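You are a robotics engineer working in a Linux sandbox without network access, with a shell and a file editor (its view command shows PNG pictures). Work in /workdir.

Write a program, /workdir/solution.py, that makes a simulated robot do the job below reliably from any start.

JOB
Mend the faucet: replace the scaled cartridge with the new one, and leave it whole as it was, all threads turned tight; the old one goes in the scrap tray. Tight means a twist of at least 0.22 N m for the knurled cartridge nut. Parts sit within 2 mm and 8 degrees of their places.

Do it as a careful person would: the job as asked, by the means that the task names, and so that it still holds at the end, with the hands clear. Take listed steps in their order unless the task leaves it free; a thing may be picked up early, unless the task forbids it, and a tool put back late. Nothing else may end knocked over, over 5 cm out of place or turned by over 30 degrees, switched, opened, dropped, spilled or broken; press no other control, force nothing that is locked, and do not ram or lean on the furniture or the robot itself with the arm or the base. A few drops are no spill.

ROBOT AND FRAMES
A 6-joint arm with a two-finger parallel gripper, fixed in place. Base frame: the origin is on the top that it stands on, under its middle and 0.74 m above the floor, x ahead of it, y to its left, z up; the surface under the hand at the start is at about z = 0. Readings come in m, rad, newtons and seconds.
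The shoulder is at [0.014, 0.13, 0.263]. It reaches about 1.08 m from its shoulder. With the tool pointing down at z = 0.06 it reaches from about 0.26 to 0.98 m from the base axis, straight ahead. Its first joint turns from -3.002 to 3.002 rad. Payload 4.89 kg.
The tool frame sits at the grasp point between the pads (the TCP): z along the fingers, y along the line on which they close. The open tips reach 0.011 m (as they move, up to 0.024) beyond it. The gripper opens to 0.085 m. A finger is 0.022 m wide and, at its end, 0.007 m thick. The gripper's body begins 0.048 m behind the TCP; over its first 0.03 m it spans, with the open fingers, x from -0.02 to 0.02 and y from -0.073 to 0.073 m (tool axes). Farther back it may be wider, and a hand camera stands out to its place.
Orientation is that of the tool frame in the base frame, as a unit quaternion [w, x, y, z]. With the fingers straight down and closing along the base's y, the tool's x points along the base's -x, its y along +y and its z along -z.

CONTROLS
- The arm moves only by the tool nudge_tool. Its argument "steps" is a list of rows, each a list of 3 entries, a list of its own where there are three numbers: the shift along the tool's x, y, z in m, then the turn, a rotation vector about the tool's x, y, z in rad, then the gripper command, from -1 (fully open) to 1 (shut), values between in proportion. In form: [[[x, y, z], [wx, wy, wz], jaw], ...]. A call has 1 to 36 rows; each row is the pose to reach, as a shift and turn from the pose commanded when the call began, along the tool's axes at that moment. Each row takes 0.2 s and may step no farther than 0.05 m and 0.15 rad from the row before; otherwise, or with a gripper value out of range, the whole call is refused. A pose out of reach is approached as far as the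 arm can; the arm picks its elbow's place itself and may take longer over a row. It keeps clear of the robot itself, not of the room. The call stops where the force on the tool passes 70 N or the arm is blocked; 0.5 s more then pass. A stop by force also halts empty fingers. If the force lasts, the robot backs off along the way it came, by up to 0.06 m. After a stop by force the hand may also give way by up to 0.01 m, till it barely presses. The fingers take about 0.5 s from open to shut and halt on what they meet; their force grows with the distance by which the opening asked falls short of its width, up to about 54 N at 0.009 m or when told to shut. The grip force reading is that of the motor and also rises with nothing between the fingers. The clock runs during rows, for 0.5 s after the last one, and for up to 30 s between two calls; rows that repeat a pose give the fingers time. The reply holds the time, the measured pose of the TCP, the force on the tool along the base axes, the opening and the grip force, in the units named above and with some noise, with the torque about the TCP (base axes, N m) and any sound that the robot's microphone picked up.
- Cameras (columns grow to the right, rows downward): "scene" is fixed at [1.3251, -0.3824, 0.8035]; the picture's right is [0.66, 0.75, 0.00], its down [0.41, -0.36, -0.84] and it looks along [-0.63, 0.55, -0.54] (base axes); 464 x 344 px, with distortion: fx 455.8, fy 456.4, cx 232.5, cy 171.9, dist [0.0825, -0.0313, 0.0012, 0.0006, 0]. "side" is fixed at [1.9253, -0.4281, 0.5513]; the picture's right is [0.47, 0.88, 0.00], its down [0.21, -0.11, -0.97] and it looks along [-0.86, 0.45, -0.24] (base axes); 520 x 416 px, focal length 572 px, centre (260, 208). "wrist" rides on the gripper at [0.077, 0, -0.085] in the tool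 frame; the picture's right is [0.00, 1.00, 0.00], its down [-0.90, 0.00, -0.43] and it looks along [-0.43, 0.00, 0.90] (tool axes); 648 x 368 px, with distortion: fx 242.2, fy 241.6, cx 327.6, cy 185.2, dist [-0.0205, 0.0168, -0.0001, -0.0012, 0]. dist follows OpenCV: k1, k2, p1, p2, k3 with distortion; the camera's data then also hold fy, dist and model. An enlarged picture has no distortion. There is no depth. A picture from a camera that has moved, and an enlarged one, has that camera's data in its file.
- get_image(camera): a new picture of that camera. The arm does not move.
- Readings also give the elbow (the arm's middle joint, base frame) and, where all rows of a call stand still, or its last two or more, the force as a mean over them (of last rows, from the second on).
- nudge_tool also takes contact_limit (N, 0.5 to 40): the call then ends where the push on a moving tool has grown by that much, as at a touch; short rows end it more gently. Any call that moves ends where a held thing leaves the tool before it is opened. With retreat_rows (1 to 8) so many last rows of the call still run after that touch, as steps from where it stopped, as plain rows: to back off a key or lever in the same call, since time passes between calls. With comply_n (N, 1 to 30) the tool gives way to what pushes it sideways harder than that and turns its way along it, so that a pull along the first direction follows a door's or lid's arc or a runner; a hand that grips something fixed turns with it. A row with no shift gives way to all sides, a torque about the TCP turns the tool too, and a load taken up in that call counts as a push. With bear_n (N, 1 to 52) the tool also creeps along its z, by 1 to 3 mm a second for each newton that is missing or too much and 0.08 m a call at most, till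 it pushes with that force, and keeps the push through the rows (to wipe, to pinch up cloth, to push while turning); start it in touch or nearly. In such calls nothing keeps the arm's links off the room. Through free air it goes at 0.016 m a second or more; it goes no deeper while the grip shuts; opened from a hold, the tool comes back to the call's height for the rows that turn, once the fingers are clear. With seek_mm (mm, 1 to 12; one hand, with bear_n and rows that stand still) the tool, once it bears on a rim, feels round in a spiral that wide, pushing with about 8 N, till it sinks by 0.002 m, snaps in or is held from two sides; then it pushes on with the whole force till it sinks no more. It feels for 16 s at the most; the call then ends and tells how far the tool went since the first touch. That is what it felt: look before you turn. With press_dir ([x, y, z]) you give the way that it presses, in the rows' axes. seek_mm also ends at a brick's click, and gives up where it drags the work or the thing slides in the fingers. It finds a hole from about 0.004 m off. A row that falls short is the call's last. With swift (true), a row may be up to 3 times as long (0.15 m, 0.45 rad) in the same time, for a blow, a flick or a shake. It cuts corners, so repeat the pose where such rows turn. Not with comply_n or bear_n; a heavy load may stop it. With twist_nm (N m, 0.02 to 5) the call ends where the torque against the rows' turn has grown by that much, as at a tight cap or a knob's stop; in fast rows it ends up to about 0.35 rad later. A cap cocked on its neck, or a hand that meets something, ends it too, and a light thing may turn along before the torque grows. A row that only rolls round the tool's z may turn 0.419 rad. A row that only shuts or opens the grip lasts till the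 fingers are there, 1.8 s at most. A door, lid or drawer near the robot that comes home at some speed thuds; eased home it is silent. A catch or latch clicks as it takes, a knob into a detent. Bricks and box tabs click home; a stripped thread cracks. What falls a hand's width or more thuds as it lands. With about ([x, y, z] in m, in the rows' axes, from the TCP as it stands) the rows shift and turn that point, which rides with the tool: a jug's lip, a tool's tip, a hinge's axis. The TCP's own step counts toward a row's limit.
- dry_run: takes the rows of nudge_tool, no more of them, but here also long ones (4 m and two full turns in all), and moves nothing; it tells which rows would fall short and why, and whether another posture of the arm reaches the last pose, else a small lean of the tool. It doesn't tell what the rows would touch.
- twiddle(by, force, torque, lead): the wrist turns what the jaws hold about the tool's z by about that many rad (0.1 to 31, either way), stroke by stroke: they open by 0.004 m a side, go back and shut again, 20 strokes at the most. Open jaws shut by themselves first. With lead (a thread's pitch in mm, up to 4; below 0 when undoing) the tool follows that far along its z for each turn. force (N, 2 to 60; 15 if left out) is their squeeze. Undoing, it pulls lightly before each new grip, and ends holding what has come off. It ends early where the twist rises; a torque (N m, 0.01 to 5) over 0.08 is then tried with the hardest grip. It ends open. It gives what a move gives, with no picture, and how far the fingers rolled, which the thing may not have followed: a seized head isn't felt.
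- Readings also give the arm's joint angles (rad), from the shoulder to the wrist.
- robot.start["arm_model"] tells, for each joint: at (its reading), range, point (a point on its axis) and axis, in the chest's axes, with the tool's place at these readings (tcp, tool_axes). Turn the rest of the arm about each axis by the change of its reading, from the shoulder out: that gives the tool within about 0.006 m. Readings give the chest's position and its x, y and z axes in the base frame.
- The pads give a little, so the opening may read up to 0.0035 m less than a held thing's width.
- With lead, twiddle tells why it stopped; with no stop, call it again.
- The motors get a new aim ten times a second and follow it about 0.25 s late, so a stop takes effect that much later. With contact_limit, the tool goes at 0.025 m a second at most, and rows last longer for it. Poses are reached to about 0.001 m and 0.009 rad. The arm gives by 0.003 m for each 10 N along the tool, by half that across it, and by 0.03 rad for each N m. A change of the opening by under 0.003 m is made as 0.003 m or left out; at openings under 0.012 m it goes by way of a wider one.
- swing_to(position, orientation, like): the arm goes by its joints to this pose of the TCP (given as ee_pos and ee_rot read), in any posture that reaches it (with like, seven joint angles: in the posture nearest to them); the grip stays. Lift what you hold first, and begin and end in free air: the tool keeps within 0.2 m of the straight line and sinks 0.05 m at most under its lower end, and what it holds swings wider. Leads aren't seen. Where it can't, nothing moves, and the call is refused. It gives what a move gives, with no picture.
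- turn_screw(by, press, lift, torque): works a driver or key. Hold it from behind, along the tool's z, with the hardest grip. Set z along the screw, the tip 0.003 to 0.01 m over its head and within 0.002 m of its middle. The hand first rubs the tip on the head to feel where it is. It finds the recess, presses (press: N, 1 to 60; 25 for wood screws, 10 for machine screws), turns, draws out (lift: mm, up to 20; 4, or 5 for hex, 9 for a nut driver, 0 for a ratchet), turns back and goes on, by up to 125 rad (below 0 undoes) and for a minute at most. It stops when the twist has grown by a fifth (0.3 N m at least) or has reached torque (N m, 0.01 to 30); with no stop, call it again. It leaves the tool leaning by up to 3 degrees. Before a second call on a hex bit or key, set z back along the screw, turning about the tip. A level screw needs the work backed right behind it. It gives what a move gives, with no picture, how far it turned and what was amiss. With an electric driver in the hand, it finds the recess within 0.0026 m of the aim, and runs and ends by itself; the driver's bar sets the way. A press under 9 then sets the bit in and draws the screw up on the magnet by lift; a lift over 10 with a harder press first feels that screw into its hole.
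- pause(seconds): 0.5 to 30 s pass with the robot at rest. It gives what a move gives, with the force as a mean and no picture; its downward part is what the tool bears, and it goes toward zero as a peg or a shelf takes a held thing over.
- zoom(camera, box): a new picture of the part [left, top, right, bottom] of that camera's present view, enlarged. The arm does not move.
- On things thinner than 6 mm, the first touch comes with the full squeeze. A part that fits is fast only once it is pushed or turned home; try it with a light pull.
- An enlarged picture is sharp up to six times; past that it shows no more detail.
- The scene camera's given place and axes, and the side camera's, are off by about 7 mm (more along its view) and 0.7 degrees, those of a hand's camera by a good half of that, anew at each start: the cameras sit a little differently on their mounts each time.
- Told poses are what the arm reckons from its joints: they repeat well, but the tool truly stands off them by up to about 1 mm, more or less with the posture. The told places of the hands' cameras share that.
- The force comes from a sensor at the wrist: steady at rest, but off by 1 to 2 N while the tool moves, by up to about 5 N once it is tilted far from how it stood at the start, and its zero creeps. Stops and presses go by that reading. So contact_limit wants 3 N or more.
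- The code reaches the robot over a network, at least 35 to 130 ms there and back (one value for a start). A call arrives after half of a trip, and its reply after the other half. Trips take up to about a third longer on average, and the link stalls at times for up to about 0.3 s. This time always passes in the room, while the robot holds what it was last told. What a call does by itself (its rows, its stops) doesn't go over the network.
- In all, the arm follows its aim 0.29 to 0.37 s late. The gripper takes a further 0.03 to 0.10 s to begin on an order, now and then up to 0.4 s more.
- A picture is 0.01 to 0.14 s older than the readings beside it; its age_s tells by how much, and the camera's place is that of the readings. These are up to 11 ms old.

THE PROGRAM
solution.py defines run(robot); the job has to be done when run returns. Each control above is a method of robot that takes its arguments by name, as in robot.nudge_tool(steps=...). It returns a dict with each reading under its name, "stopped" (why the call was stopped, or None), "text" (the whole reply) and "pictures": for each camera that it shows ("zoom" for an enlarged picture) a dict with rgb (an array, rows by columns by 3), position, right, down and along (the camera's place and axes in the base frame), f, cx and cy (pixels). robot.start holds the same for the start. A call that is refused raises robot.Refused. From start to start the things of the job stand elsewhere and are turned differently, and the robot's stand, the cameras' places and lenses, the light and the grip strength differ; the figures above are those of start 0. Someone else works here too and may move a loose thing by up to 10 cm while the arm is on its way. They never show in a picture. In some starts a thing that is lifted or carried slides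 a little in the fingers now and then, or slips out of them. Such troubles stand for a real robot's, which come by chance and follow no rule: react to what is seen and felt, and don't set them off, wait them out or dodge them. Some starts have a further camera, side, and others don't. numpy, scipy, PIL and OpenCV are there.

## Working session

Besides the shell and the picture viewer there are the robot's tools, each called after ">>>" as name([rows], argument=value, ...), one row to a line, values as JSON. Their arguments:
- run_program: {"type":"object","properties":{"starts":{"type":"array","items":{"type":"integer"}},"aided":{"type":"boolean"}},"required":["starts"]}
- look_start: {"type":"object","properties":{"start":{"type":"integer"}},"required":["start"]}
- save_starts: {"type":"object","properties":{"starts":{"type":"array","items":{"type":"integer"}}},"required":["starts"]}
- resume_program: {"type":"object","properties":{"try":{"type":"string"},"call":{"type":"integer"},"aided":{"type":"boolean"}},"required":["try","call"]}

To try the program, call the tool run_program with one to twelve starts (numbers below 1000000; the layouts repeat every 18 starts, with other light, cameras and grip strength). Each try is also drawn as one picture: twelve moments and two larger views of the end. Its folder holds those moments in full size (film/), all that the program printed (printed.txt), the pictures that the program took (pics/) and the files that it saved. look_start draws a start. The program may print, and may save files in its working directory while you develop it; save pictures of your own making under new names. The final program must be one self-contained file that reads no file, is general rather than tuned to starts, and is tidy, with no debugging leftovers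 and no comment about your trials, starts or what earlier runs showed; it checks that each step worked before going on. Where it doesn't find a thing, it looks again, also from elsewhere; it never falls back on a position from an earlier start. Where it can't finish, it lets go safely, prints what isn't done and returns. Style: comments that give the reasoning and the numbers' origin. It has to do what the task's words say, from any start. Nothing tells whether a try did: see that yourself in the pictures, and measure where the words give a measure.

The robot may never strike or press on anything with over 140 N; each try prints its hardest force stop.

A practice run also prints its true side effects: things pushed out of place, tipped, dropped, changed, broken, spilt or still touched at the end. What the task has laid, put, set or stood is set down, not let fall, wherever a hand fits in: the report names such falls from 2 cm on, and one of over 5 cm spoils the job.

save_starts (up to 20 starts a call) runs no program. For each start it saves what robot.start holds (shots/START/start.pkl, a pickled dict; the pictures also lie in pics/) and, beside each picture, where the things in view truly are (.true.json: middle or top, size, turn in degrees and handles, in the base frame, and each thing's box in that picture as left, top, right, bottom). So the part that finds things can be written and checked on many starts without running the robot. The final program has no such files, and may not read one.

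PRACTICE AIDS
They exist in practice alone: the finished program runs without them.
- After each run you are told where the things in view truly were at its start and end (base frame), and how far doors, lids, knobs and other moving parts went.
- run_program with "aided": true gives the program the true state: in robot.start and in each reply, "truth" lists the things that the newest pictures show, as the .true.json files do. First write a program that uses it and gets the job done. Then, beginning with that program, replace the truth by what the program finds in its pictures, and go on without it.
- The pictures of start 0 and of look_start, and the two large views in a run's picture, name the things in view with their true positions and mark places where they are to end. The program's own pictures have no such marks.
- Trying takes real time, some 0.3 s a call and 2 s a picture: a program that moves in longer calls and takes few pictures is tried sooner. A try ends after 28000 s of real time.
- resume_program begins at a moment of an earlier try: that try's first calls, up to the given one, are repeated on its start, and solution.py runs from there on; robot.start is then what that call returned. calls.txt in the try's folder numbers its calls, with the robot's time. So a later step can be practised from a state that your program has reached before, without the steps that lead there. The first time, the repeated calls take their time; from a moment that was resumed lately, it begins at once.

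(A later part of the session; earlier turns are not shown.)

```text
396.0 253.4 183.8 d=0.3 -0.1 1.0 az=-107.9 q7=-0.94 F=-0.3 0.6 -0.8 T=-0.09 -0.02 0.00 gap=0.0459
  rows t=221.6 p=396.1 253.6 150.4 d=0.3 0.1 0.3 az=-107.9 q7=-0.94 F=-0.1 0.4 -0.1 T=-0.05 -0.01 0.00 gap=0.0459
  stop t=224.3 p=396.1 253.0 120.8 d=0.4 -0.5 -0.0 az=-107.9 q7=-0.94 F=0.1 -0.4 0.6 T=-0.05 0.03 -0.01 gap=0.0459 TOUCH
  stop t=225.9 p=396.3 252.7 119.7 d=0.6 -0.8 0.0 az=-107.9 q7=-0.94 F=-0.1 -0.2 0.4 T=-0.10 -0.06 -0.01 gap=0.0459 heard: snap TOUCH
  rows t=226.9 p=395.4 253.4 120.5 d=-0.3 -0.1 0.8 az=-107.9 q7=-0.94 F=0.0 0.1 -0.1 T=-0.01 -0.01 0.01 gap=0.0599
  rows t=228.0 p=396.6 253.6 170.4 d=-0.2 -0.3 0.3 az=-107.9 q7=-0.94 F=-0.3 0.2 -0.8 T=-0.05 -0.03 -0.01 gap=0.0599
SNAP seated faucet sleeve faucet sleeve (array([-0.2,  0.9, 65.4]), -18.0, 0)
  rows t=230.8 p=254.6 254.8 92.3 d=-0.3 -0.1 0.2 az=-168.1 q7=0.28 F=0.5 0.6 -0.1 T=-0.10 0.08 0.01 gap=0.0599
SNAP fetch mixer faucet lever mixer faucet lever (array([28. , -0.3, 67.4]), -79.0, 0)
  rows t=232.0 p=254.8 254.2 37.3 d=-0.1 -0.2 0.2 az=-169.0 q7=0.30 F=0.2 0.6 -0.1 T=-0.08 0.03 0.00 gap=0.0599
  rows t=233.8 p=254.7 254.2 37.3 d=-0.2 -0.2 0.2 az=-169.0 q7=0.30 F=-0.1 0.2 -0.1 T=-0.01 -0.02 0.01 gap=0.0421
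  rows t=234.7 p=254.3 254.2 57.2 d=-0.5 -0.2 0.1 az=-169.0 q7=0.30 F=0.1 0.4 -1.0 T=-0.05 0.02 -0.01 gap=0.0421
SNAP lifted mixer faucet lever mixer faucet lever (array([27.8,  0.2, 12.2]), -79.0, 0)
  rows t=238.1 p=356.8 245.4 195.1 d=0.1 -0.0 0.1 az=-48.0 q7=-1.97 F=-0.1 0.2 -1.2 T=-0.02 -0.02 0.00 gap=0.0421
SNAP held mixer faucet lever mixer faucet lever (array([28.1,  0.7, 14. ]), 41.0, 3)
  rows t=239.0 p=396.9 254.6 194.7 d=0.0 0.3 -0.3 az=-48.1 q7=-1.98 F=0.2 0.5 -0.8 T=-0.06 0.03 -0.01 gap=0.0421
  rows t=239.9 p=396.6 253.9 168.4 d=-0.2 -0.2 0.3 az=-48.1 q7=-1.98 F=0.0 0.2 -0.2 T=-0.02 -0.01 0.01 gap=0.0421
  stop t=241.5 p=397.5 253.4 160.1 d=0.7 -0.8 -0.0 az=-48.1 q7=-1.98 F=-0.2 -0.2 0.3 T=-0.04 -0.07 0.00 gap=0.0421 TOUCH
  stop t=243.2 p=397.5 253.3 158.4 d=0.7 -0.9 0.0 az=-48.1 q7=-1.97 F=0.3 0.2 -0.4 T=-0.04 0.02 -0.01 gap=0.0421 TOUCH
  stop t=246.1 p=397.3 254.0 143.2 d=0.5 -0.2 0.0 az=-48.1 q7=-1.98 F=-0.5 0.1 2.2 T=-0.08 0.00 0.00 gap=0.0416 TOUCH
  rows t=247.2 p=397.3 253.8 142.2 d=0.5 -0.4 -1.0 az=-48.1 q7=-1.98 F=0.1 0.7 0.0 T=-0.10 0.01 0.00 gap=0.0605
  rows t=248.3 p=396.3 254.5 200.3 d=0.2 0.4 0.2 az=-48.1 q7=-1.98 F=-0.2 0.3 -0.2 T=-0.04 -0.02 0.00 gap=0.0605
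SNAP seated mixer faucet lever mixer faucet lever (array([30.7, -0.5, 61.2]), 43.0, 11)

start 9: the program ran to its end; ended at 239 s after 166 calls; force stops 0; side effects: none; picture: runs/014_start9/film.png
truly, at the start (base frame, m): mixer faucet body middle [0.404, 0.131, 0.057], turned -18.0 degrees; new cartridge middle [0.452, 0.303, 0.041], turned 91.0 degrees; faucet sleeve middle [0.414, 0.162, 0.105], turned -18.0 degrees; mixer faucet lever middle [0.405, 0.135, 0.137], turned -18.0 degrees; mixer scrap top [0.582, 0.272, 0.016], turned -141.0 degrees; beige work board middle [0.416, 0.177, 0.006], turned -4.0 degrees; scrap tray middle [0.582, 0.272, 0.023], turned -141.0 degrees; mesh strainer middle [0.74, 0.0, 0.01], turned -9.0 degrees
truly, at the end (base frame, m): mixer faucet body middle [0.403, 0.131, 0.057], turned -18.0 degrees; new cartridge middle [0.415, 0.162, 0.107], turned -18.0 degrees; faucet sleeve middle [0.413, 0.162, 0.105], turned 42.0 degrees; mixer faucet lever middle [0.405, 0.135, 0.137], turned -18.0 degrees; scaled cartridge middle [0.583, 0.271, 0.045], turned -48.0 degrees; mixer scrap top [0.582, 0.272, 0.016], turned -141.0 degrees; beige work board middle [0.416, 0.177, 0.006], turned -4.0 degrees; scrap tray middle [0.582, 0.272, 0.023], turned -141.0 degrees; faucet leaflet middle [0.403, 0.487, 0.133], turned 0.0 degrees; mesh strainer middle [0.74, 0.0, 0.01], turned -9.0 degrees
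 sleeve (array([ 0.5, -0.1, 10. ]), 42.0, 0)
  rows t=214.5 p=393.3 184.8 179.8 d=-0.2 0.0 -0.1 az=-48.1 q7=-2.15 F=-0.1 -0.5 0.4 T=0.08 0.02 0.01 gap=0.0456
SNAP held faucet sleeve faucet sleeve (array([ 1.1,  0. , 10.8]), 42.0, 0)
  rows t=215.5 p=412.1 162.9 179.4 d=-0.1 0.1 -0.3 az=-48.1 q7=-2.22 F=-0.3 -0.1 -1.1 T=0.01 -0.02 -0.01 gap=0.0456
  rows t=216.5 p=412.0 162.8 150.2 d=-0.2 0.0 0.1 az=-48.1 q7=-2.22 F=-0.2 -1.1 0.0 T=0.17 -0.01 0.01 gap=0.0456
  stop t=219.3 p=412.9 163.0 115.1 d=0.6 0.2 0.0 az=-48.1 q7=-2.22 F=2.1 -0.7 -2.6 T=0.05 0.05 0.03 gap=0.0456 heard: snap TOUCH
  rows t=220.4 p=412.8 162.9 116.2 d=0.5 0.1 1.1 az=-48.1 q7=-2.22 F=0.1 -0.3 -0.4 T=0.04 0.03 0.00 gap=0.06
  rows t=221.6 p=413.3 162.6 171.5 d=-0.2 0.1 1.0 az=-48.1 q7=-2.22 F=-0.1 -0.3 -0.6 T=0.06 0.01 -0.01 gap=0.06
SNAP seated faucet sleeve faucet sleeve (array([ 0.4,  0.6, 66.5]), 42.0, 0)
  rows t=224.4 p=283.6 270.3 91.5 d=-0.4 -0.6 -0.3 az=-108.0 q7=-0.77 F=-0.5 -0.1 0.2 T=0.00 -0.05 0.01 gap=0.06
SNAP fetch mixer faucet lever mixer faucet lever (array([26.6,  0.6, 66.6]), -18.0, 0)
  rows t=225.7 p=284.0 272.0 37.1 d=0.1 -0.1 0.1 az=-108.0 q7=-0.76 F=-0.2 -0.3 0.2 T=0.05 0.00 -0.01 gap=0.06
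  rows t=227.4 p=284.0 272.0 37.4 d=0.1 -0.1 0.4 az=-108.0 q7=-0.76 F=0.4 0.3 0.4 T=0.05 -0.06 -0.03 gap=0.042
  rows t=228.3 p=283.9 272.0 57.1 d=0.1 -0.1 0.1 az=-108.0 q7=-0.76 F=-0.5 -0.4 -1.4 T=0.07 -0.05 -0.01 gap=0.042
SNAP lifted mixer faucet lever mixer faucet lever (array([28.4,  0.2, 12.1]), -18.0, 0)
  rows t=230.8 p=385.7 192.0 195.0 d=-0.1 0.1 0.0 az=-108.0 q7=-1.09 F=-0.2 0.2 -0.3 T=-0.03 -0.01 0.00 gap=0.042
SNAP held mixer faucet lever mixer faucet lever (array([28.3, -0. , 12.1]), -18.0, 0)
  rows t=231.8 p=413.6 162.1 195.5 d=0.5 0.1 0.3 az=-108.0 q7=-1.18 F=-0.8 0.0 -1.0 T=0.00 -0.09 -0.01 gap=0.042
  rows t=232.7 p=413.4 161.8 168.1 d=0.4 -0.1 0.1 az=-108.0 q7=-1.18 F=-0.4 -0.8 -0.5 T=0.13 -0.05 0.00 gap=0.042
  stop t=234.8 p=413.6 162.4 150.5 d=0.6 0.5 -0.0 az=-108.0 q7=-1.18 F=0.3 -0.4 0.8 T=0.10 0.02 0.00 gap=0.042 TOUCH
  stop t=236.4 p=413.5 162.5 149.2 d=0.5 0.6 0.0 az=-108.0 q7=-1.18 F=-2.0 0.1 -0.9 T=0.10 -0.16 -0.01 gap=0.042 heard: snap TOUCH
  rows t=237.6 p=413.8 162.7 150.2 d=0.8 0.8 1.0 az=-108.0 q7=-1.18 F=-0.1 -0.2 -0.2 T=0.03 0.01 0.00 gap=0.06
  rows t=238.7 p=413.4 162.0 201.4 d=0.3 0.0 1.0 az=-108.0 q7=-1.18 F=-0.3 -0.3 -0.6 T=0.02 -0.02 -0.01 gap=0.06
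SNAP seated mixer faucet lever mixer faucet lever (array([28.2, -0.2, 64.4]), -18.0, 0)

start 10: the program ran to its end; ended at 239 s after 168 calls; force stops 0; side effects: none; picture: runs/014_start10/film.png
truly, at the start (base frame, m): mixer faucet body middle [0.339, -0.522, 0.057], turned 107.0 degrees; new cartridge middle [0.314, -0.226, 0.041], turned -114.0 degrees; faucet sleeve middle [0.308, -0.532, 0.105], turned 107.0 degrees; mixer faucet lever middle [0.335, -0.524, 0.137], turned 107.0 degrees; mixer scrap top [0.434, -0.295, 0.016], turned 83.0 degrees; faucet leaflet middle [0.018, -0.488, 0.133], turned 95.0 degrees
truly, at the end (base frame, m): mixer faucet body middle [0.339, -0.523, 0.057], turned 106.0 degrees; new cartridge middle [0.308, -0.531, 0.107], turned 106.0 degrees; faucet sleeve middle [0.308, -0.532, 0.105], turned 47.0 degrees; mixer faucet lever middle [0.335, -0.524, 0.137], turned 106.0 degrees; scaled cartridge middle [0.434, -0.295, 0.045], turned 106.0 degrees; mixer scrap top [0.434, -0.296, 0.016], turned 83.0 degrees; beige work board middle [0.354, -0.452, 0.006], turned 83.0 degrees; faucet leaflet middle [0.018, -0.488, 0.133], turned 95.0 degrees; scrap tray middle [0.434, -0.296, 0.023], turned 83.0 degrees
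0.2]), 47.0, 0)
  rows t=211.8 p=310.1 -532.5 179.8 d=0.3 0.3 -0.3 az=-42.8 q7=2.52 F=0.0 -0.6 -0.4 T=0.07 0.01 0.00 gap=0.046
  rows t=212.7 p=309.9 -533.0 149.6 d=0.1 -0.1 -0.3 az=-42.7 q7=2.52 F=-0.2 -0.1 0.0 T=0.02 -0.03 0.00 gap=0.046
  stop t=215.5 p=309.4 -532.7 116.1 d=-0.3 0.2 0.0 az=-42.7 q7=2.52 F=-0.4 0.7 1.6 T=0.02 0.03 -0.01 gap=0.046 TOUCH
  stop t=217.1 p=309.3 -532.2 114.9 d=-0.4 0.7 0.0 az=-42.7 q7=2.52 F=0.6 -0.2 0.8 T=-0.01 0.14 -0.02 gap=0.046 heard: snap TOUCH
  rows t=218.2 p=309.0 -533.4 115.0 d=-0.7 -0.5 0.1 az=-42.7 q7=2.52 F=0.4 -0.4 0.1 T=0.05 0.06 0.01 gap=0.0608
  rows t=219.3 p=307.3 -531.7 170.3 d=-0.1 -0.2 0.2 az=-42.7 q7=2.52 F=0.0 0.1 0.0 T=-0.02 0.03 -0.02 gap=0.0608
SNAP seated faucet sleeve faucet sleeve (array([ 0.5, -0.3, 65.3]), 47.0, 0)
  rows t=222.4 p=299.2 -392.0 91.8 d=0.1 0.0 -0.1 az=76.9 q7=0.48 F=0.3 -0.5 0.2 T=0.06 0.04 0.00 gap=0.0608
SNAP fetch mixer faucet lever mixer faucet lever (array([27.9,  0.5, 66.8]), 167.0, 0)
  rows t=223.6 p=299.0 -393.2 37.1 d=-0.4 -0.3 0.1 az=77.1 q7=0.48 F=0.1 -0.6 0.1 T=0.09 0.03 -0.01 gap=0.0608
  rows t=225.3 p=299.0 -393.1 37.1 d=-0.4 -0.2 0.1 az=77.1 q7=0.48 F=0.3 0.0 0.3 T=0.00 0.05 -0.01 gap=0.0421
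  rows t=226.2 p=299.1 -392.4 56.7 d=-0.3 0.3 -0.2 az=77.1 q7=0.48 F=0.8 -0.5 -0.4 T=0.09 0.12 -0.03 gap=0.0421
SNAP lifted mixer faucet lever mixer faucet lever (array([28.3,  0.7, 12.7]), 167.0, 0)
  rows t=229.2 p=298.0 -571.7 195.3 d=-0.3 -0.4 0.2 az=16.0 q7=1.46 F=0.4 -0.4 -0.9 T=0.04 0.08 -0.02 gap=0.0421
SNAP held mixer faucet lever mixer faucet lever (array([30. ,  0.6, 12.4]), 106.0, 1)
  rows t=230.2 p=306.1 -531.9 195.8 d=-0.2 -0.0 0.3 az=16.1 q7=1.49 F=0.0 -0.4 -1.0 T=0.06 0.00 0.01 gap=0.0421
  rows t=231.1 p=306.4 -531.8 167.9 d=0.0 0.0 -0.1 az=16.1 q7=1.49 F=0.3 0.0 -0.3 T=0.01 0.05 -0.01 gap=0.0421
  stop t=233.1 p=306.5 -532.0 150.5 d=0.1 -0.2 0.0 az=16.1 q7=1.49 F=0.6 -0.2 1.2 T=0.09 0.10 0.00 gap=0.0421 TOUCH
  stop t=234.9 p=306.5 -532.1 150.4 d=0.1 -0.3 0.0 az=16.1 q7=1.49 F=0.8 -0.4 1.9 T=0.19 0.16 -0.01 gap=0.0421 TOUCH
  stop t=237.0 p=306.5 -531.7 149.1 d=0.1 0.1 0.0 az=16.1 q7=1.49 F=-0.6 0.7 -0.5 T=0.15 0.05 -0.01 gap=0.0421 heard: snap TOUCH
  rows t=238.1 p=306.7 -532.1 149.4 d=0.3 -0.3 0.3 az=16.1 q7=1.49 F=0.2 -0.3 0.3 T=0.03 0.02 0.00 gap=0.0608
  rows t=239.2 p=308.1 -531.9 199.8 d=0.1 0.1 -0.1 az=16.1 q7=1.49 F=0.3 -0.9 -0.2 T=0.11 0.04 -0.03 gap=0.0608
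SNAP seated mixer faucet lever mixer faucet lever (array([27.8, -0.2, 62.9]), 106.0, 0)

start 12: the program ran to its end; ended at 242 s after 167 calls; force stops 0; side effects: none; picture: runs/014_start12/film.png
truly, at the start (base frame, m): mixer faucet body middle [0.322, -0.496, 0.057], turned 116.0 degrees; new cartridge middle [0.188, -0.375, 0.041], turned -43.0 degrees; faucet sleeve middle [0.293, -0.511, 0.105], turned 116.0 degrees; mixer faucet lever middle [0.318, -0.498, 0.137], turned 116.0 degrees; mixer scrap top [0.326, -0.256, 0.016], turned 104.0 degrees; scrap tray middle [0.326, -0.256, 0.023], turned 104.0 degrees; mesh strainer middle [0.45, -0.11, 0.01], turned 81.0 degrees; beige work board middle [0.307, -0.431, 0.006], turned 104.0 degrees
truly, at the end (base frame, m): mixer faucet body middle [0.322, -0.496, 0.057], turned 116.0 degrees; new cartridge middle [0.292, -0.509, 0.107], turned 116.0 degrees; faucet sleeve middle [0.293, -0.51, 0.105], turned 146.0 degrees; mixer faucet lever middle [0.319, -0.498, 0.137], turned 115.0 degrees; scaled cartridge middle [0.325, -0.254, 0.045], turned 116.0 degrees; mixer scrap top [0.326, -0.256, 0.016], turned 104.0 degrees; beige work board middle [0.308, -0.431, 0.006], turned 104.0 degrees; scrap tray middle [0.326, -0.256, 0.023], turned 104.0 degrees; faucet leaflet middle [-0.043, -0.483, 0.133], turned 85.0 degrees
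z=56.0 q7=0.74 F=-0.7 0.6 -0.2 T=-0.09 -0.11 0.01 gap=0.0461
SNAP held faucet sleeve faucet sleeve (array([-0.2,  0.2, 10.1]), 146.0, 0)
  rows t=214.6 p=293.4 -509.7 179.6 d=0.3 -0.0 -0.3 az=56.1 q7=0.78 F=-0.4 -0.2 -0.2 T=0.03 -0.09 -0.01 gap=0.0461
  rows t=215.6 p=293.5 -509.8 149.7 d=0.4 -0.1 -0.2 az=56.2 q7=0.78 F=0.2 0.6 0.3 T=-0.09 0.01 0.02 gap=0.0461
  stop t=218.5 p=293.5 -509.6 116.0 d=0.5 0.1 -0.0 az=56.2 q7=0.78 F=-0.3 1.0 1.4 T=-0.15 -0.04 0.01 gap=0.0461 TOUCH
  stop t=220.2 p=293.1 -509.7 112.7 d=0.1 0.0 0.0 az=56.2 q7=0.78 F=0.1 -1.5 -4.1 T=-0.17 0.11 -0.04 gap=0.0461 heard: snap TOUCH
  rows t=221.8 p=293.1 -509.7 112.6 d=0.1 0.0 -0.1 az=56.2 q7=0.78 F=0.6 0.6 0.1 T=-0.10 0.08 0.01 gap=0.06
  rows t=223.0 p=293.2 -510.3 172.0 d=0.4 0.0 1.4 az=56.2 q7=0.78 F=-0.4 1.0 -0.6 T=-0.14 -0.06 -0.01 gap=0.06
SNAP seated faucet sleeve faucet sleeve (array([ 0.3, -0.1, 67. ]), 146.0, 0)
  rows t=226.1 p=393.3 -609.2 92.7 d=-0.2 -0.3 0.5 az=-34.0 q7=2.47 F=0.0 0.6 0.4 T=-0.09 -0.01 0.01 gap=0.06
SNAP fetch mixer faucet lever mixer faucet lever (array([28.1, -2.1, 67.7]), 57.0, 0)
  rows t=227.6 p=393.9 -607.8 37.9 d=-0.1 -0.2 0.6 az=-33.0 q7=2.46 F=-0.4 0.4 0.3 T=-0.06 -0.05 0.00 gap=0.06
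  rows t=229.8 p=393.9 -607.6 38.0 d=-0.1 -0.0 0.7 az=-33.0 q7=2.45 F=-0.2 0.4 0.0 T=-0.06 -0.03 0.01 gap=0.042
  rows t=230.8 p=393.9 -607.6 58.0 d=-0.1 -0.1 0.7 az=-33.0 q7=2.45 F=0.1 0.1 -1.3 T=-0.01 0.02 -0.01 gap=0.042
SNAP lifted mixer faucet lever mixer faucet lever (array([28., -1., 13.]), 56.0, 0)
  rows t=233.7 p=290.6 -549.9 195.4 d=0.2 0.2 0.3 az=25.9 q7=1.29 F=-0.5 0.1 -0.9 T=-0.01 -0.08 -0.01 gap=0.042
SNAP held mixer faucet lever mixer faucet lever (array([29.4, -0.2, 13.4]), 115.0, 0)
  rows t=234.7 p=292.4 -509.8 195.5 d=0.1 0.4 0.1 az=25.9 q7=1.31 F=-0.1 0.2 -1.5 T=-0.02 -0.03 -0.01 gap=0.042
  rows t=235.7 p=292.5 -510.0 168.1 d=0.2 0.3 0.1 az=25.8 q7=1.31 F=-0.1 0.6 -0.6 T=-0.08 -0.02 0.00 gap=0.042
  stop t=237.9 p=292.6 -510.6 151.7 d=0.3 -0.2 0.0 az=25.8 q7=1.31 F=0.2 0.2 1.5 T=-0.09 0.02 0.01 gap=0.042 TOUCH
  stop t=239.9 p=292.1 -511.0 146.6 d=-0.2 -0.6 0.0 az=25.8 q7=1.31 F=-0.4 0.2 -2.1 T=-0.24 -0.04 0.04 gap=0.042 heard: snap TOUCH
  rows t=241.1 p=292.0 -510.2 148.4 d=-0.3 0.2 1.8 az=25.8 q7=1.31 F=-0.5 1.0 -0.1 T=-0.14 -0.08 0.00 gap=0.06
  rows t=242.2 p=293.0 -510.1 202.1 d=0.0 -0.1 1.5 az=25.9 q7=1.31 F=-0.3 1.1 0.0 T=-0.15 -0.05 -0.03 gap=0.06
SNAP seated mixer faucet lever mixer faucet lever (array([28.9,  0.1, 65. ]), 115.0, 0)

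start 14: the program ran to its end; ended at 236 s after 168 calls; force stops 0; side effects: none; picture: runs/014_start14/film.png
truly, at the start (base frame, m): mixer faucet body middle [0.261, -0.457, 0.057], turned -99.0 degrees; new cartridge middle [0.378, -0.489, 0.041], turned 89.0 degrees; faucet sleeve middle [0.293, -0.462, 0.105], turned -99.0 degrees; mixer faucet lever middle [0.265, -0.458, 0.137], turned -99.0 degrees; mixer scrap top [0.304, -0.707, 0.016], turned 173.0 degrees; nail brush middle [0.61, 0.105, 0.011], turned 170.0 degrees; balm tin middle [0.605, 0.185, 0.01], turned 90.0 degrees; salts carton middle [0.495, 0.105, 0.01], turned -175.0 degrees; lavender soap middle [0.49, 0.185, 0.011], turned 175.0 degrees; teal gift box inner wall middle [0.56, 0.279, 0.002], turned to -0.0 degrees (shut 90.0, open 0.0); teal gift box wall top middle [0.56, 0.307, 0.002], turned to -0.0 degrees (shut 90.0, open 0.0); teal gift box right front ear middle [0.667, 0.336, 0.002], turned to -0.0 degrees (shut 90.0, open 0.0); teal gift box front wall middle [0.56, 0.336, 0.002], turned to -0.0 degrees (shut 90.0, open 0.0); gift box leaflet middle [0.301, 0.25, 0.133], turned 90.0 degrees; teal gift box left front ear middle [0.453, 0.336, 0.002], turned to -0.0 degrees (shut 90.0, open 0.0)
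truly, at the end (base frame, m): mixer faucet body middle [0.261, -0.457, 0.057], turned -99.0 degrees; new cartridge middle [0.293, -0.464, 0.107], turned -99.0 degrees; faucet sleeve middle [0.294, -0.462, 0.105], turned -69.0 degrees; mixer faucet lever middle [0.266, -0.458, 0.137], turned -99.0 degrees; scaled cartridge middle [0.304, -0.709, 0.045], turned -99.0 degrees; mixer scrap top [0.304, -0.707, 0.016], turned 173.0 degrees; beige work board middle [0.285, -0.486, 0.006], turned -93.0 degrees; faucet leaflet middle [0.568, -0.423, 0.133], turned -95.0 degrees; scrap tray middle [0.304, -0.707, 0.023], turned 173.0 degrees
truly, parts that move: teal gift box inner wall turns from 90 (shut) to 0 (open) degrees: -0 at the start, -0 to -0 on the way, -0 at the end; teal gift box wall top turns from 90 (shut) to 0 (open) degrees: -0 at the start, -0 to -0 on the way, -0 at the end; teal gift box right front ear turns from 90 (shut) to 0 (open) degrees: -0 at the start, -0 to -0 on the way, -0 at the end; teal gift box front wall turns from 90 (shut) to 0 (open) degrees: -0 at the start, -0 to -0 on the way, -0 at the end; teal gift box left front ear turns from 90 (shut) to 0 (open) degrees: -0 at the start, -0 to -0 on the way, -0 at the end
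.2 az=-159.0 q7=-1.74 F=-0.2 1.0 -0.4 T=-0.13 -0.01 0.00 gap=0.0455
  rows t=210.6 p=292.5 -462.9 149.6 d=-0.1 0.1 -0.3 az=-159.0 q7=-1.73 F=-0.7 0.5 -0.5 T=-0.07 -0.09 -0.02 gap=0.0455
  stop t=213.4 p=292.7 -463.1 116.5 d=0.1 -0.1 0.0 az=-159.0 q7=-1.73 F=-0.7 1.2 1.3 T=-0.11 -0.12 0.00 gap=0.0455 TOUCH
  stop t=214.9 p=293.0 -462.6 115.2 d=0.4 0.4 0.0 az=-159.0 q7=-1.73 F=-0.3 0.6 1.3 T=-0.09 -0.07 -0.01 gap=0.0455 heard: snap TOUCH
  rows t=216.0 p=292.3 -463.4 115.1 d=-0.3 -0.4 -0.1 az=-159.0 q7=-1.74 F=-0.5 0.4 -0.1 T=-0.06 -0.07 0.01 gap=0.0607
  rows t=217.0 p=292.6 -462.4 169.7 d=-0.4 0.1 -0.2 az=-159.0 q7=-1.73 F=-0.7 0.8 -0.6 T=-0.11 -0.11 0.00 gap=0.0607
SNAP seated faucet sleeve faucet sleeve (array([-1.5,  0.1, 64.7]), -69.0, 0)
  rows t=219.7 p=252.9 -318.2 91.8 d=-0.3 -0.1 -0.1 az=141.0 q7=-0.71 F=-1.1 0.3 0.4 T=-0.05 -0.14 0.00 gap=0.0607
SNAP fetch mixer faucet lever mixer faucet lever (array([27.6,  0.9, 66.8]), -129.0, 0)
  rows t=220.8 p=254.5 -317.7 36.8 d=0.2 0.2 -0.1 az=141.0 q7=-0.71 F=-0.2 0.7 0.3 T=-0.11 -0.03 -0.01 gap=0.0607
  rows t=222.4 p=254.4 -317.9 37.2 d=0.1 -0.0 0.3 az=141.0 q7=-0.71 F=-0.4 0.3 0.6 T=-0.06 -0.03 -0.01 gap=0.042
  rows t=223.3 p=254.4 -318.1 57.4 d=0.2 -0.1 0.3 az=141.1 q7=-0.71 F=-0.2 0.9 -1.2 T=-0.12 -0.03 0.02 gap=0.042
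SNAP lifted mixer faucet lever mixer faucet lever (array([28.8,  0. , 12.4]), -129.0, 0)
  rows t=225.8 p=319.3 -430.9 195.2 d=0.0 -0.2 0.1 az=171.1 q7=-1.15 F=-0.5 0.9 -1.0 T=-0.12 -0.09 -0.02 gap=0.042
SNAP held mixer faucet lever mixer faucet lever (array([28.7,  0.4, 12.3]), -99.0, 0)
  rows t=226.7 p=294.2 -462.7 195.5 d=0.0 -0.2 0.2 az=171.1 q7=-1.21 F=-0.1 0.6 -0.7 T=-0.10 -0.02 -0.01 gap=0.042
  rows t=227.5 p=294.2 -462.7 168.1 d=0.0 -0.2 0.1 az=171.1 q7=-1.21 F=-0.9 0.7 -0.5 T=-0.13 -0.14 -0.01 gap=0.042
  stop t=229.5 p=294.2 -462.5 150.5 d=0.0 -0.0 -0.0 az=171.1 q7=-1.21 F=-0.5 0.8 1.2 T=-0.10 -0.09 0.00 gap=0.042 TOUCH
  stop t=231.2 p=294.3 -462.7 150.5 d=0.1 -0.2 0.0 az=171.1 q7=-1.21 F=-0.6 1.0 2.1 T=-0.11 -0.13 0.00 gap=0.042 TOUCH
  rows t=233.3 p=294.8 -462.7 143.5 d=0.5 -0.2 9.4 az=171.1 q7=-1.21 F=0.5 9.4 35.8 T=0.07 -0.03 -0.01 gap=0.042
  rows t=234.8 p=295.0 -462.5 143.0 d=0.7 0.0 8.9 az=171.1 q7=-1.21 F=-0.1 0.7 -0.1 T=-0.10 -0.02 -0.02 gap=0.0605 heard: snap
  rows t=235.8 p=293.7 -461.8 195.5 d=-0.2 0.1 -3.2 az=171.1 q7=-1.21 F=-0.5 0.7 -0.3 T=-0.09 -0.07 -0.02 gap=0.0605
SNAP seated mixer faucet lever mixer faucet lever (array([28. , -0.4, 58.5]), -99.0, 0)

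start 15: the program ran to its end; ended at 233 s after 166 calls; force stops 0; side effects: none; picture: runs/014_start15/film.png
truly, at the start (base frame, m): mixer faucet body middle [0.192, -0.5, 0.057], turned -64.0 degrees; new cartridge middle [0.293, -0.65, 0.041], turned -152.0 degrees; faucet sleeve middle [0.221, -0.486, 0.105], turned -64.0 degrees; mixer faucet lever middle [0.196, -0.498, 0.137], turned -64.0 degrees; mixer scrap top [0.236, -0.753, 0.016], turned 44.0 degrees; nail brush middle [0.61, 0.105, 0.011], turned 170.0 degrees; salts carton middle [0.495, 0.105, 0.01], turned -175.0 degrees; balm tin middle [0.605, 0.185, 0.01], turned 90.0 degrees; lavender soap middle [0.49, 0.185, 0.011], turned 175.0 degrees; teal gift box inner wall middle [0.56, 0.279, 0.002], turned to -0.0 degrees (shut 90.0, open 0.0); teal gift box wall top middle [0.56, 0.307, 0.002], turned to -0.0 degrees (shut 90.0, open 0.0)
truly, at the end (base frame, m): mixer faucet body middle [0.196, -0.494, 0.057], turned -69.0 degrees; new cartridge middle [0.227, -0.484, 0.107], turned -71.0 degrees; knurled cartridge nut middle [0.154, -0.37, 0.024], turned -103.0 degrees; faucet sleeve middle [0.227, -0.483, 0.105], turned -124.0 degrees; mixer faucet lever middle [0.2, -0.493, 0.137], turned -69.0 degrees; scaled cartridge middle [0.237, -0.755, 0.045], turned -64.0 degrees; mixer scrap top [0.236, -0.753, 0.016], turned 44.0 degrees; beige work board middle [0.227, -0.543, 0.006], turned -98.0 degrees; scrap tray middle [0.236, -0.753, 0.023], turned 44.0 degrees; faucet leaflet middle [0.57, -0.51, 0.133], turned -83.0 degrees; mesh strainer middle [0.1, -0.84, 0.01], turned -99.0 degrees
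truly, parts that move: teal gift box inner wall turns from 90 (shut) to 0 (open) degrees: -0 at the start, -0 to -0 on the way, -0 at the end; teal gift box wall top turns from 90 (shut) to 0 (open) degrees: -0 at the start, -0 to -0 on the way, -0 at the end
, -124.0, 0)
  rows t=207.8 p=245.8 -501.7 180.3 d=-0.3 0.5 0.2 az=146.2 q7=-0.89 F=-0.1 -0.4 -0.1 T=0.06 -0.01 -0.01 gap=0.046
SNAP held faucet sleeve faucet sleeve (array([ 3.3, -0.2, 10.3]), -124.0, 1)
  rows t=208.8 p=229.1 -484.1 179.9 d=-0.0 -0.0 -0.3 az=146.4 q7=-0.92 F=0.0 -0.7 -0.6 T=0.12 -0.01 -0.02 gap=0.046
  rows t=209.8 p=229.1 -484.4 150.4 d=-0.0 -0.2 0.3 az=146.5 q7=-0.92 F=-0.2 -0.3 0.2 T=0.04 -0.01 -0.01 gap=0.046
  stop t=212.8 p=229.1 -484.9 114.6 d=-0.0 -0.8 -0.0 az=146.5 q7=-0.92 F=-0.3 -0.6 -2.3 T=-0.03 -0.03 -0.02 gap=0.046 heard: snap TOUCH
  rows t=214.0 p=229.2 -485.0 115.7 d=0.1 -0.9 1.1 az=146.5 q7=-0.92 F=0.1 -0.3 -0.2 T=0.06 0.00 0.00 gap=0.0601
  rows t=215.2 p=220.9 -485.7 171.0 d=-0.3 -0.0 0.7 az=146.5 q7=-0.93 F=0.1 -0.5 -0.7 T=0.09 0.01 -0.04 gap=0.0601
SNAP seated faucet sleeve faucet sleeve (array([-3.5,  5.6, 66. ]), -124.0, 0)
  rows t=217.6 p=337.0 -369.9 92.8 d=-0.4 0.4 0.6 az=175.9 q7=-1.15 F=0.1 -0.3 0.3 T=0.08 0.03 0.00 gap=0.0601
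SNAP fetch mixer faucet lever mixer faucet lever (array([27.8, -0.4, 67.9]), -94.0, 0)
  rows t=218.9 p=337.3 -369.8 37.7 d=-0.1 0.1 0.5 az=176.0 q7=-1.15 F=0.5 -0.1 0.5 T=0.03 0.08 0.00 gap=0.0601
  rows t=220.7 p=337.2 -369.7 37.4 d=-0.2 0.2 0.2 az=176.0 q7=-1.15 F=-0.1 -0.4 0.3 T=0.00 -0.01 -0.01 gap=0.042
  rows t=221.7 p=337.0 -370.5 57.2 d=-0.3 -0.4 0.1 az=176.0 q7=-1.15 F=0.3 -0.3 -1.1 T=0.05 0.02 -0.02 gap=0.042
SNAP lifted mixer faucet lever mixer faucet lever (array([29.1,  0.5, 12.1]), -94.0, 0)
  rows t=224.4 p=232.8 -443.0 195.0 d=-0.2 0.1 0.0 az=-159.0 q7=-1.85 F=-0.1 -0.1 -0.9 T=0.02 -0.05 -0.01 gap=0.042
SNAP held mixer faucet lever mixer faucet lever (array([28.7,  0.3, 11.9]), -69.0, 0)
  rows t=225.5 p=226.7 -483.4 194.9 d=-0.3 -0.1 -0.1 az=-159.0 q7=-1.87 F=0.4 0.1 -0.7 T=-0.03 0.05 -0.01 gap=0.042
  rows t=226.5 p=227.2 -483.2 168.4 d=0.0 0.0 0.3 az=-158.9 q7=-1.87 F=0.0 0.1 -0.3 T=0.03 0.00 0.01 gap=0.042
  stop t=228.2 p=227.6 -483.1 158.5 d=0.4 0.1 -0.0 az=-158.9 q7=-1.87 F=0.1 0.1 -0.5 T=0.00 0.02 0.00 gap=0.042 TOUCH
  stop t=230.5 p=227.0 -482.9 149.6 d=-0.2 0.3 0.0 az=-158.9 q7=-1.87 F=-1.2 0.8 -0.7 T=0.08 0.03 -0.02 gap=0.042 heard: snap TOUCH
  rows t=231.7 p=227.9 -483.6 150.6 d=0.7 -0.4 1.0 az=-158.9 q7=-1.87 F=-0.1 -0.2 0.0 T=0.05 -0.01 -0.03 gap=0.0601
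  rows t=232.8 p=227.4 -482.7 200.4 d=0.3 0.2 0.3 az=-158.9 q7=-1.87 F=0.0 -0.5 -0.1 T=0.08 -0.02 -0.03 gap=0.0601
SNAP seated mixer faucet lever mixer faucet lever (array([29.1,  0.4, 63.5]), -69.0, 0)
```

```bash
cd /workdir; ls; ls runs; wc -l src/*.py; cat src/arm.py
```

```text
pics
runs
shots
solution.py
src
start0
tools
view
002_start1
003_start17
004_start1
005_start1
006_start1
007_start1
008_start17
008_start35
008_start53
009_start1
010_start1
011_start1
013_start0
014_start10
014_start12
014_start14
014_start15
014_start2
014_start3
014_start4
014_start5
014_start6
014_start7
014_start8
014_start9
   96 src/arm.py
   66 src/dev.py
    6 src/e1.py
   43 src/e2.py
   42 src/e3.py
   36 src/e4.py
  129 src/e5.py
   45 src/v0.py
  463 total
import numpy as np, cv2, pickle
from scipy.spatial.transform import Rotation as Rot
np.set_printoptions(precision=4,suppress=True,linewidth=200)
UP = np.array([0., 0., 1.])
WRIST_RANGE = 2.9
def unit(a): return np.array([np.cos(a), np.sin(a), 0.])
def wrap(a): return (a + np.pi) % (2 * np.pi) - np.pi
def at(p, z): return np.array([p[0], p[1], z])
def turn(v): return Rot.from_rotvec(v).as_matrix()
def rotvec(R): return Rot.from_matrix(R).as_rotvec()
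def down(a): return np.column_stack([unit(a), np.cross(-UP, unit(a)), -UP])
def heading(v): return np.arctan2(v[1], v[0])
class Arm:
    def __init__(self, robot):
        self.robot = robot
        self.read(robot.start)
        self.aim, self.aim_R = self.pos.copy(), self.R.copy()
        self.opening = self.gap if robot.start['grip_force'] < 5 else 0.
        m = robot.start['arm_model']
        self.pivot = np.array(m['point'][0]) + robot.start['chest position']
        self.offset = np.dot(np.array(m['tcp']) - m['point'][0], m['axis'][1])
    def read(self, r):
        w, x, y, z = r['ee_rot']
        self.pos, self.R = np.array(r['ee_pos']), Rot.from_quat([x, y, z, w]).as_matrix()
        self.force, self.torque = np.array(r['ft_force']), np.array(r['ft_torque'])
        self.gap, self.joints, self.stopped, self.text = r['finger_gap'], r['joint angles'], r['stopped'], r['text']
        self.r = r
    def log(s,tag):
        r=s.r
        f=lambda v,k=1,n=1:' '.join(f'{x*k:.{n}f}' for x in v)
        ex=[l[:170] for l in r['text'].split('\n') if not l.startswith(('time_s','ee_','ft_','finger_gap','grip_force','joint angles','elbow','chest','joints allow','mean force'))]
        ex=[('TOUCH' if 'changed by as much' in l else l) for l in ex]
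        print(f"  {tag} t={r['time_s']} p={f(s.pos,1000)} d={f(s.pos-s.aim,1000)} az={np.degrees(s.az):.1f} q7={s.joints[-1]:.2f} F={f(r['ft_force'])} T={f(r['ft_torque'],1,2)} gap={r['finger_gap']}",*ex)
    @property
    def az(self): return heading(self.aim_R[:, 0])
    def shoulder(self, p):
        d = np.asarray(p)[:2] - self.pivot[:2]
        return heading(d) - np.arcsin(min(1., self.offset / np.hypot(*d)))
    def wrist(self, p, az): return wrap(self.shoulder(p) - az + np.pi)
    def rows(self, poses, loaded=False, **options):
        for i in range(0, len(poses), 36):
            part = poses[i:i + 36]
            p0, R0 = self.aim, self.aim_R
            jaw = float(np.clip(1 - 2 * self.opening / 0.085, -1, 1))
            self.read(self.robot.nudge_tool(steps=[[(R0.T @ (p - p0)).tolist(), rotvec(R0.T @ R).tolist(), jaw] for p, R in part], **options))
            self.aim, self.aim_R = part[-1]
            if self.stopped:
                way = self.aim - p0
                if 'line' in self.stopped and way @ way > 1e-8:
                    self.aim = p0 + way * ((self.pos - p0) @ way) / (way @ way)
                else:
                    self.aim, self.aim_R = self.pos.copy(), self.R.copy()
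                self.log('stop'); return False
            if not loaded:
                self.aim = self.aim + 0.3 * (self.pos - self.aim)
                self.aim_R = turn(0.3 * rotvec(self.R @ self.aim_R.T)) @ self.aim_R
            self.log('rows')
        return True
    def line(self, p0, R0, p1, R1, step=0.045):
        w = rotvec(R0.T @ R1)
        n = int(max(1, np.ceil(np.linalg.norm(p1 - p0) / step), np.ceil(np.linalg.norm(w) / 0.14)))
        return [(p0 + (p1 - p0) * k / n, R0 @ turn(w * k / n)) for k in range(1, n + 1)]
    def move(self, p, R=None, step=0.045, **options):
        return self.rows(self.line(self.aim, self.aim_R, np.array(p, float), self.aim_R if R is None else R, step), **options)
    def shift(self, dz, **options): return self.move(self.aim + dz * UP, loaded=True, **options)
    def roll(self, by, step=0.4, **options):
        n = int(np.ceil(abs(by) / step))
        return self.rows([(self.aim, self.aim_R @ turn([0, 0, by * k / n])) for k in range(1, n + 1)], loaded=True, **options)
    def grip(self, opening):
        self.opening = opening
        self.rows([(self.aim, self.aim_R)], loaded=True)
    def travel(self, p, az, over):
        p = np.array(p, float); a0 = self.az
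        over = max(over, p[2])
        poses = [(self.aim, self.aim_R)]
        if self.aim[2] < over - 0.002: poses += self.line(*poses[-1], at(self.aim, over), down(a0))
        start = poses[-1][0]; end = at(p, over)
        spin = (self.joints[-1] + self.shoulder(p) - self.shoulder(self.aim)) - self.wrist(p, az)
        n = int(max(1, np.ceil(np.linalg.norm(end - start) / 0.045)))
        part = np.clip(spin, -0.135 * n, 0.135 * n)
        poses += [(start + (end - start) * k / n, down(a0 + part * k / n)) for k in range(1, n + 1)]
        n = int(np.ceil(abs(spin - part) / 0.4))
        poses += [(end, down(a0 + part + (spin - part) * k / n)) for k in range(1, n + 1)]
        poses += self.line(*poses[-1], p, down(az))
        return self.rows(poses[1:])
# discs: x, y, lowest point above TCP, radius
def hand_discs(w):
    d = [(0, s * (w / 2 + 0.006), -0.024, 0.013) for s in (-1, 1)] + [(0, s * (w / 2 + 0.016), 0.005, 0.018) for s in (-1, 1)]
    d += [(0, s * 0.053, 0.035, 0.022) for s in (-1, 1)]
    return np.array(d + [(0, 0, 0.048, 0.04), (0.085, 0, 0.065, 0.028), (0.055, 0, 0.085, 0.02), (-0.045, 0, 0.09, 0.03)])
def clearance(discs, spots, az, z, posts):
    R = down(az)[:2, :2]
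    c = np.asarray(spots)[..., None, :2] + discs[:, :2] @ R.T
    d = np.linalg.norm(c[..., None, :] - posts[:, :2], axis=-1) - discs[:, 3, None] - posts[:, 3]
    rise = (z + discs[:, 2, None]) - posts[:, 2]
    return np.maximum(d, rise).min((-1, -2))
```

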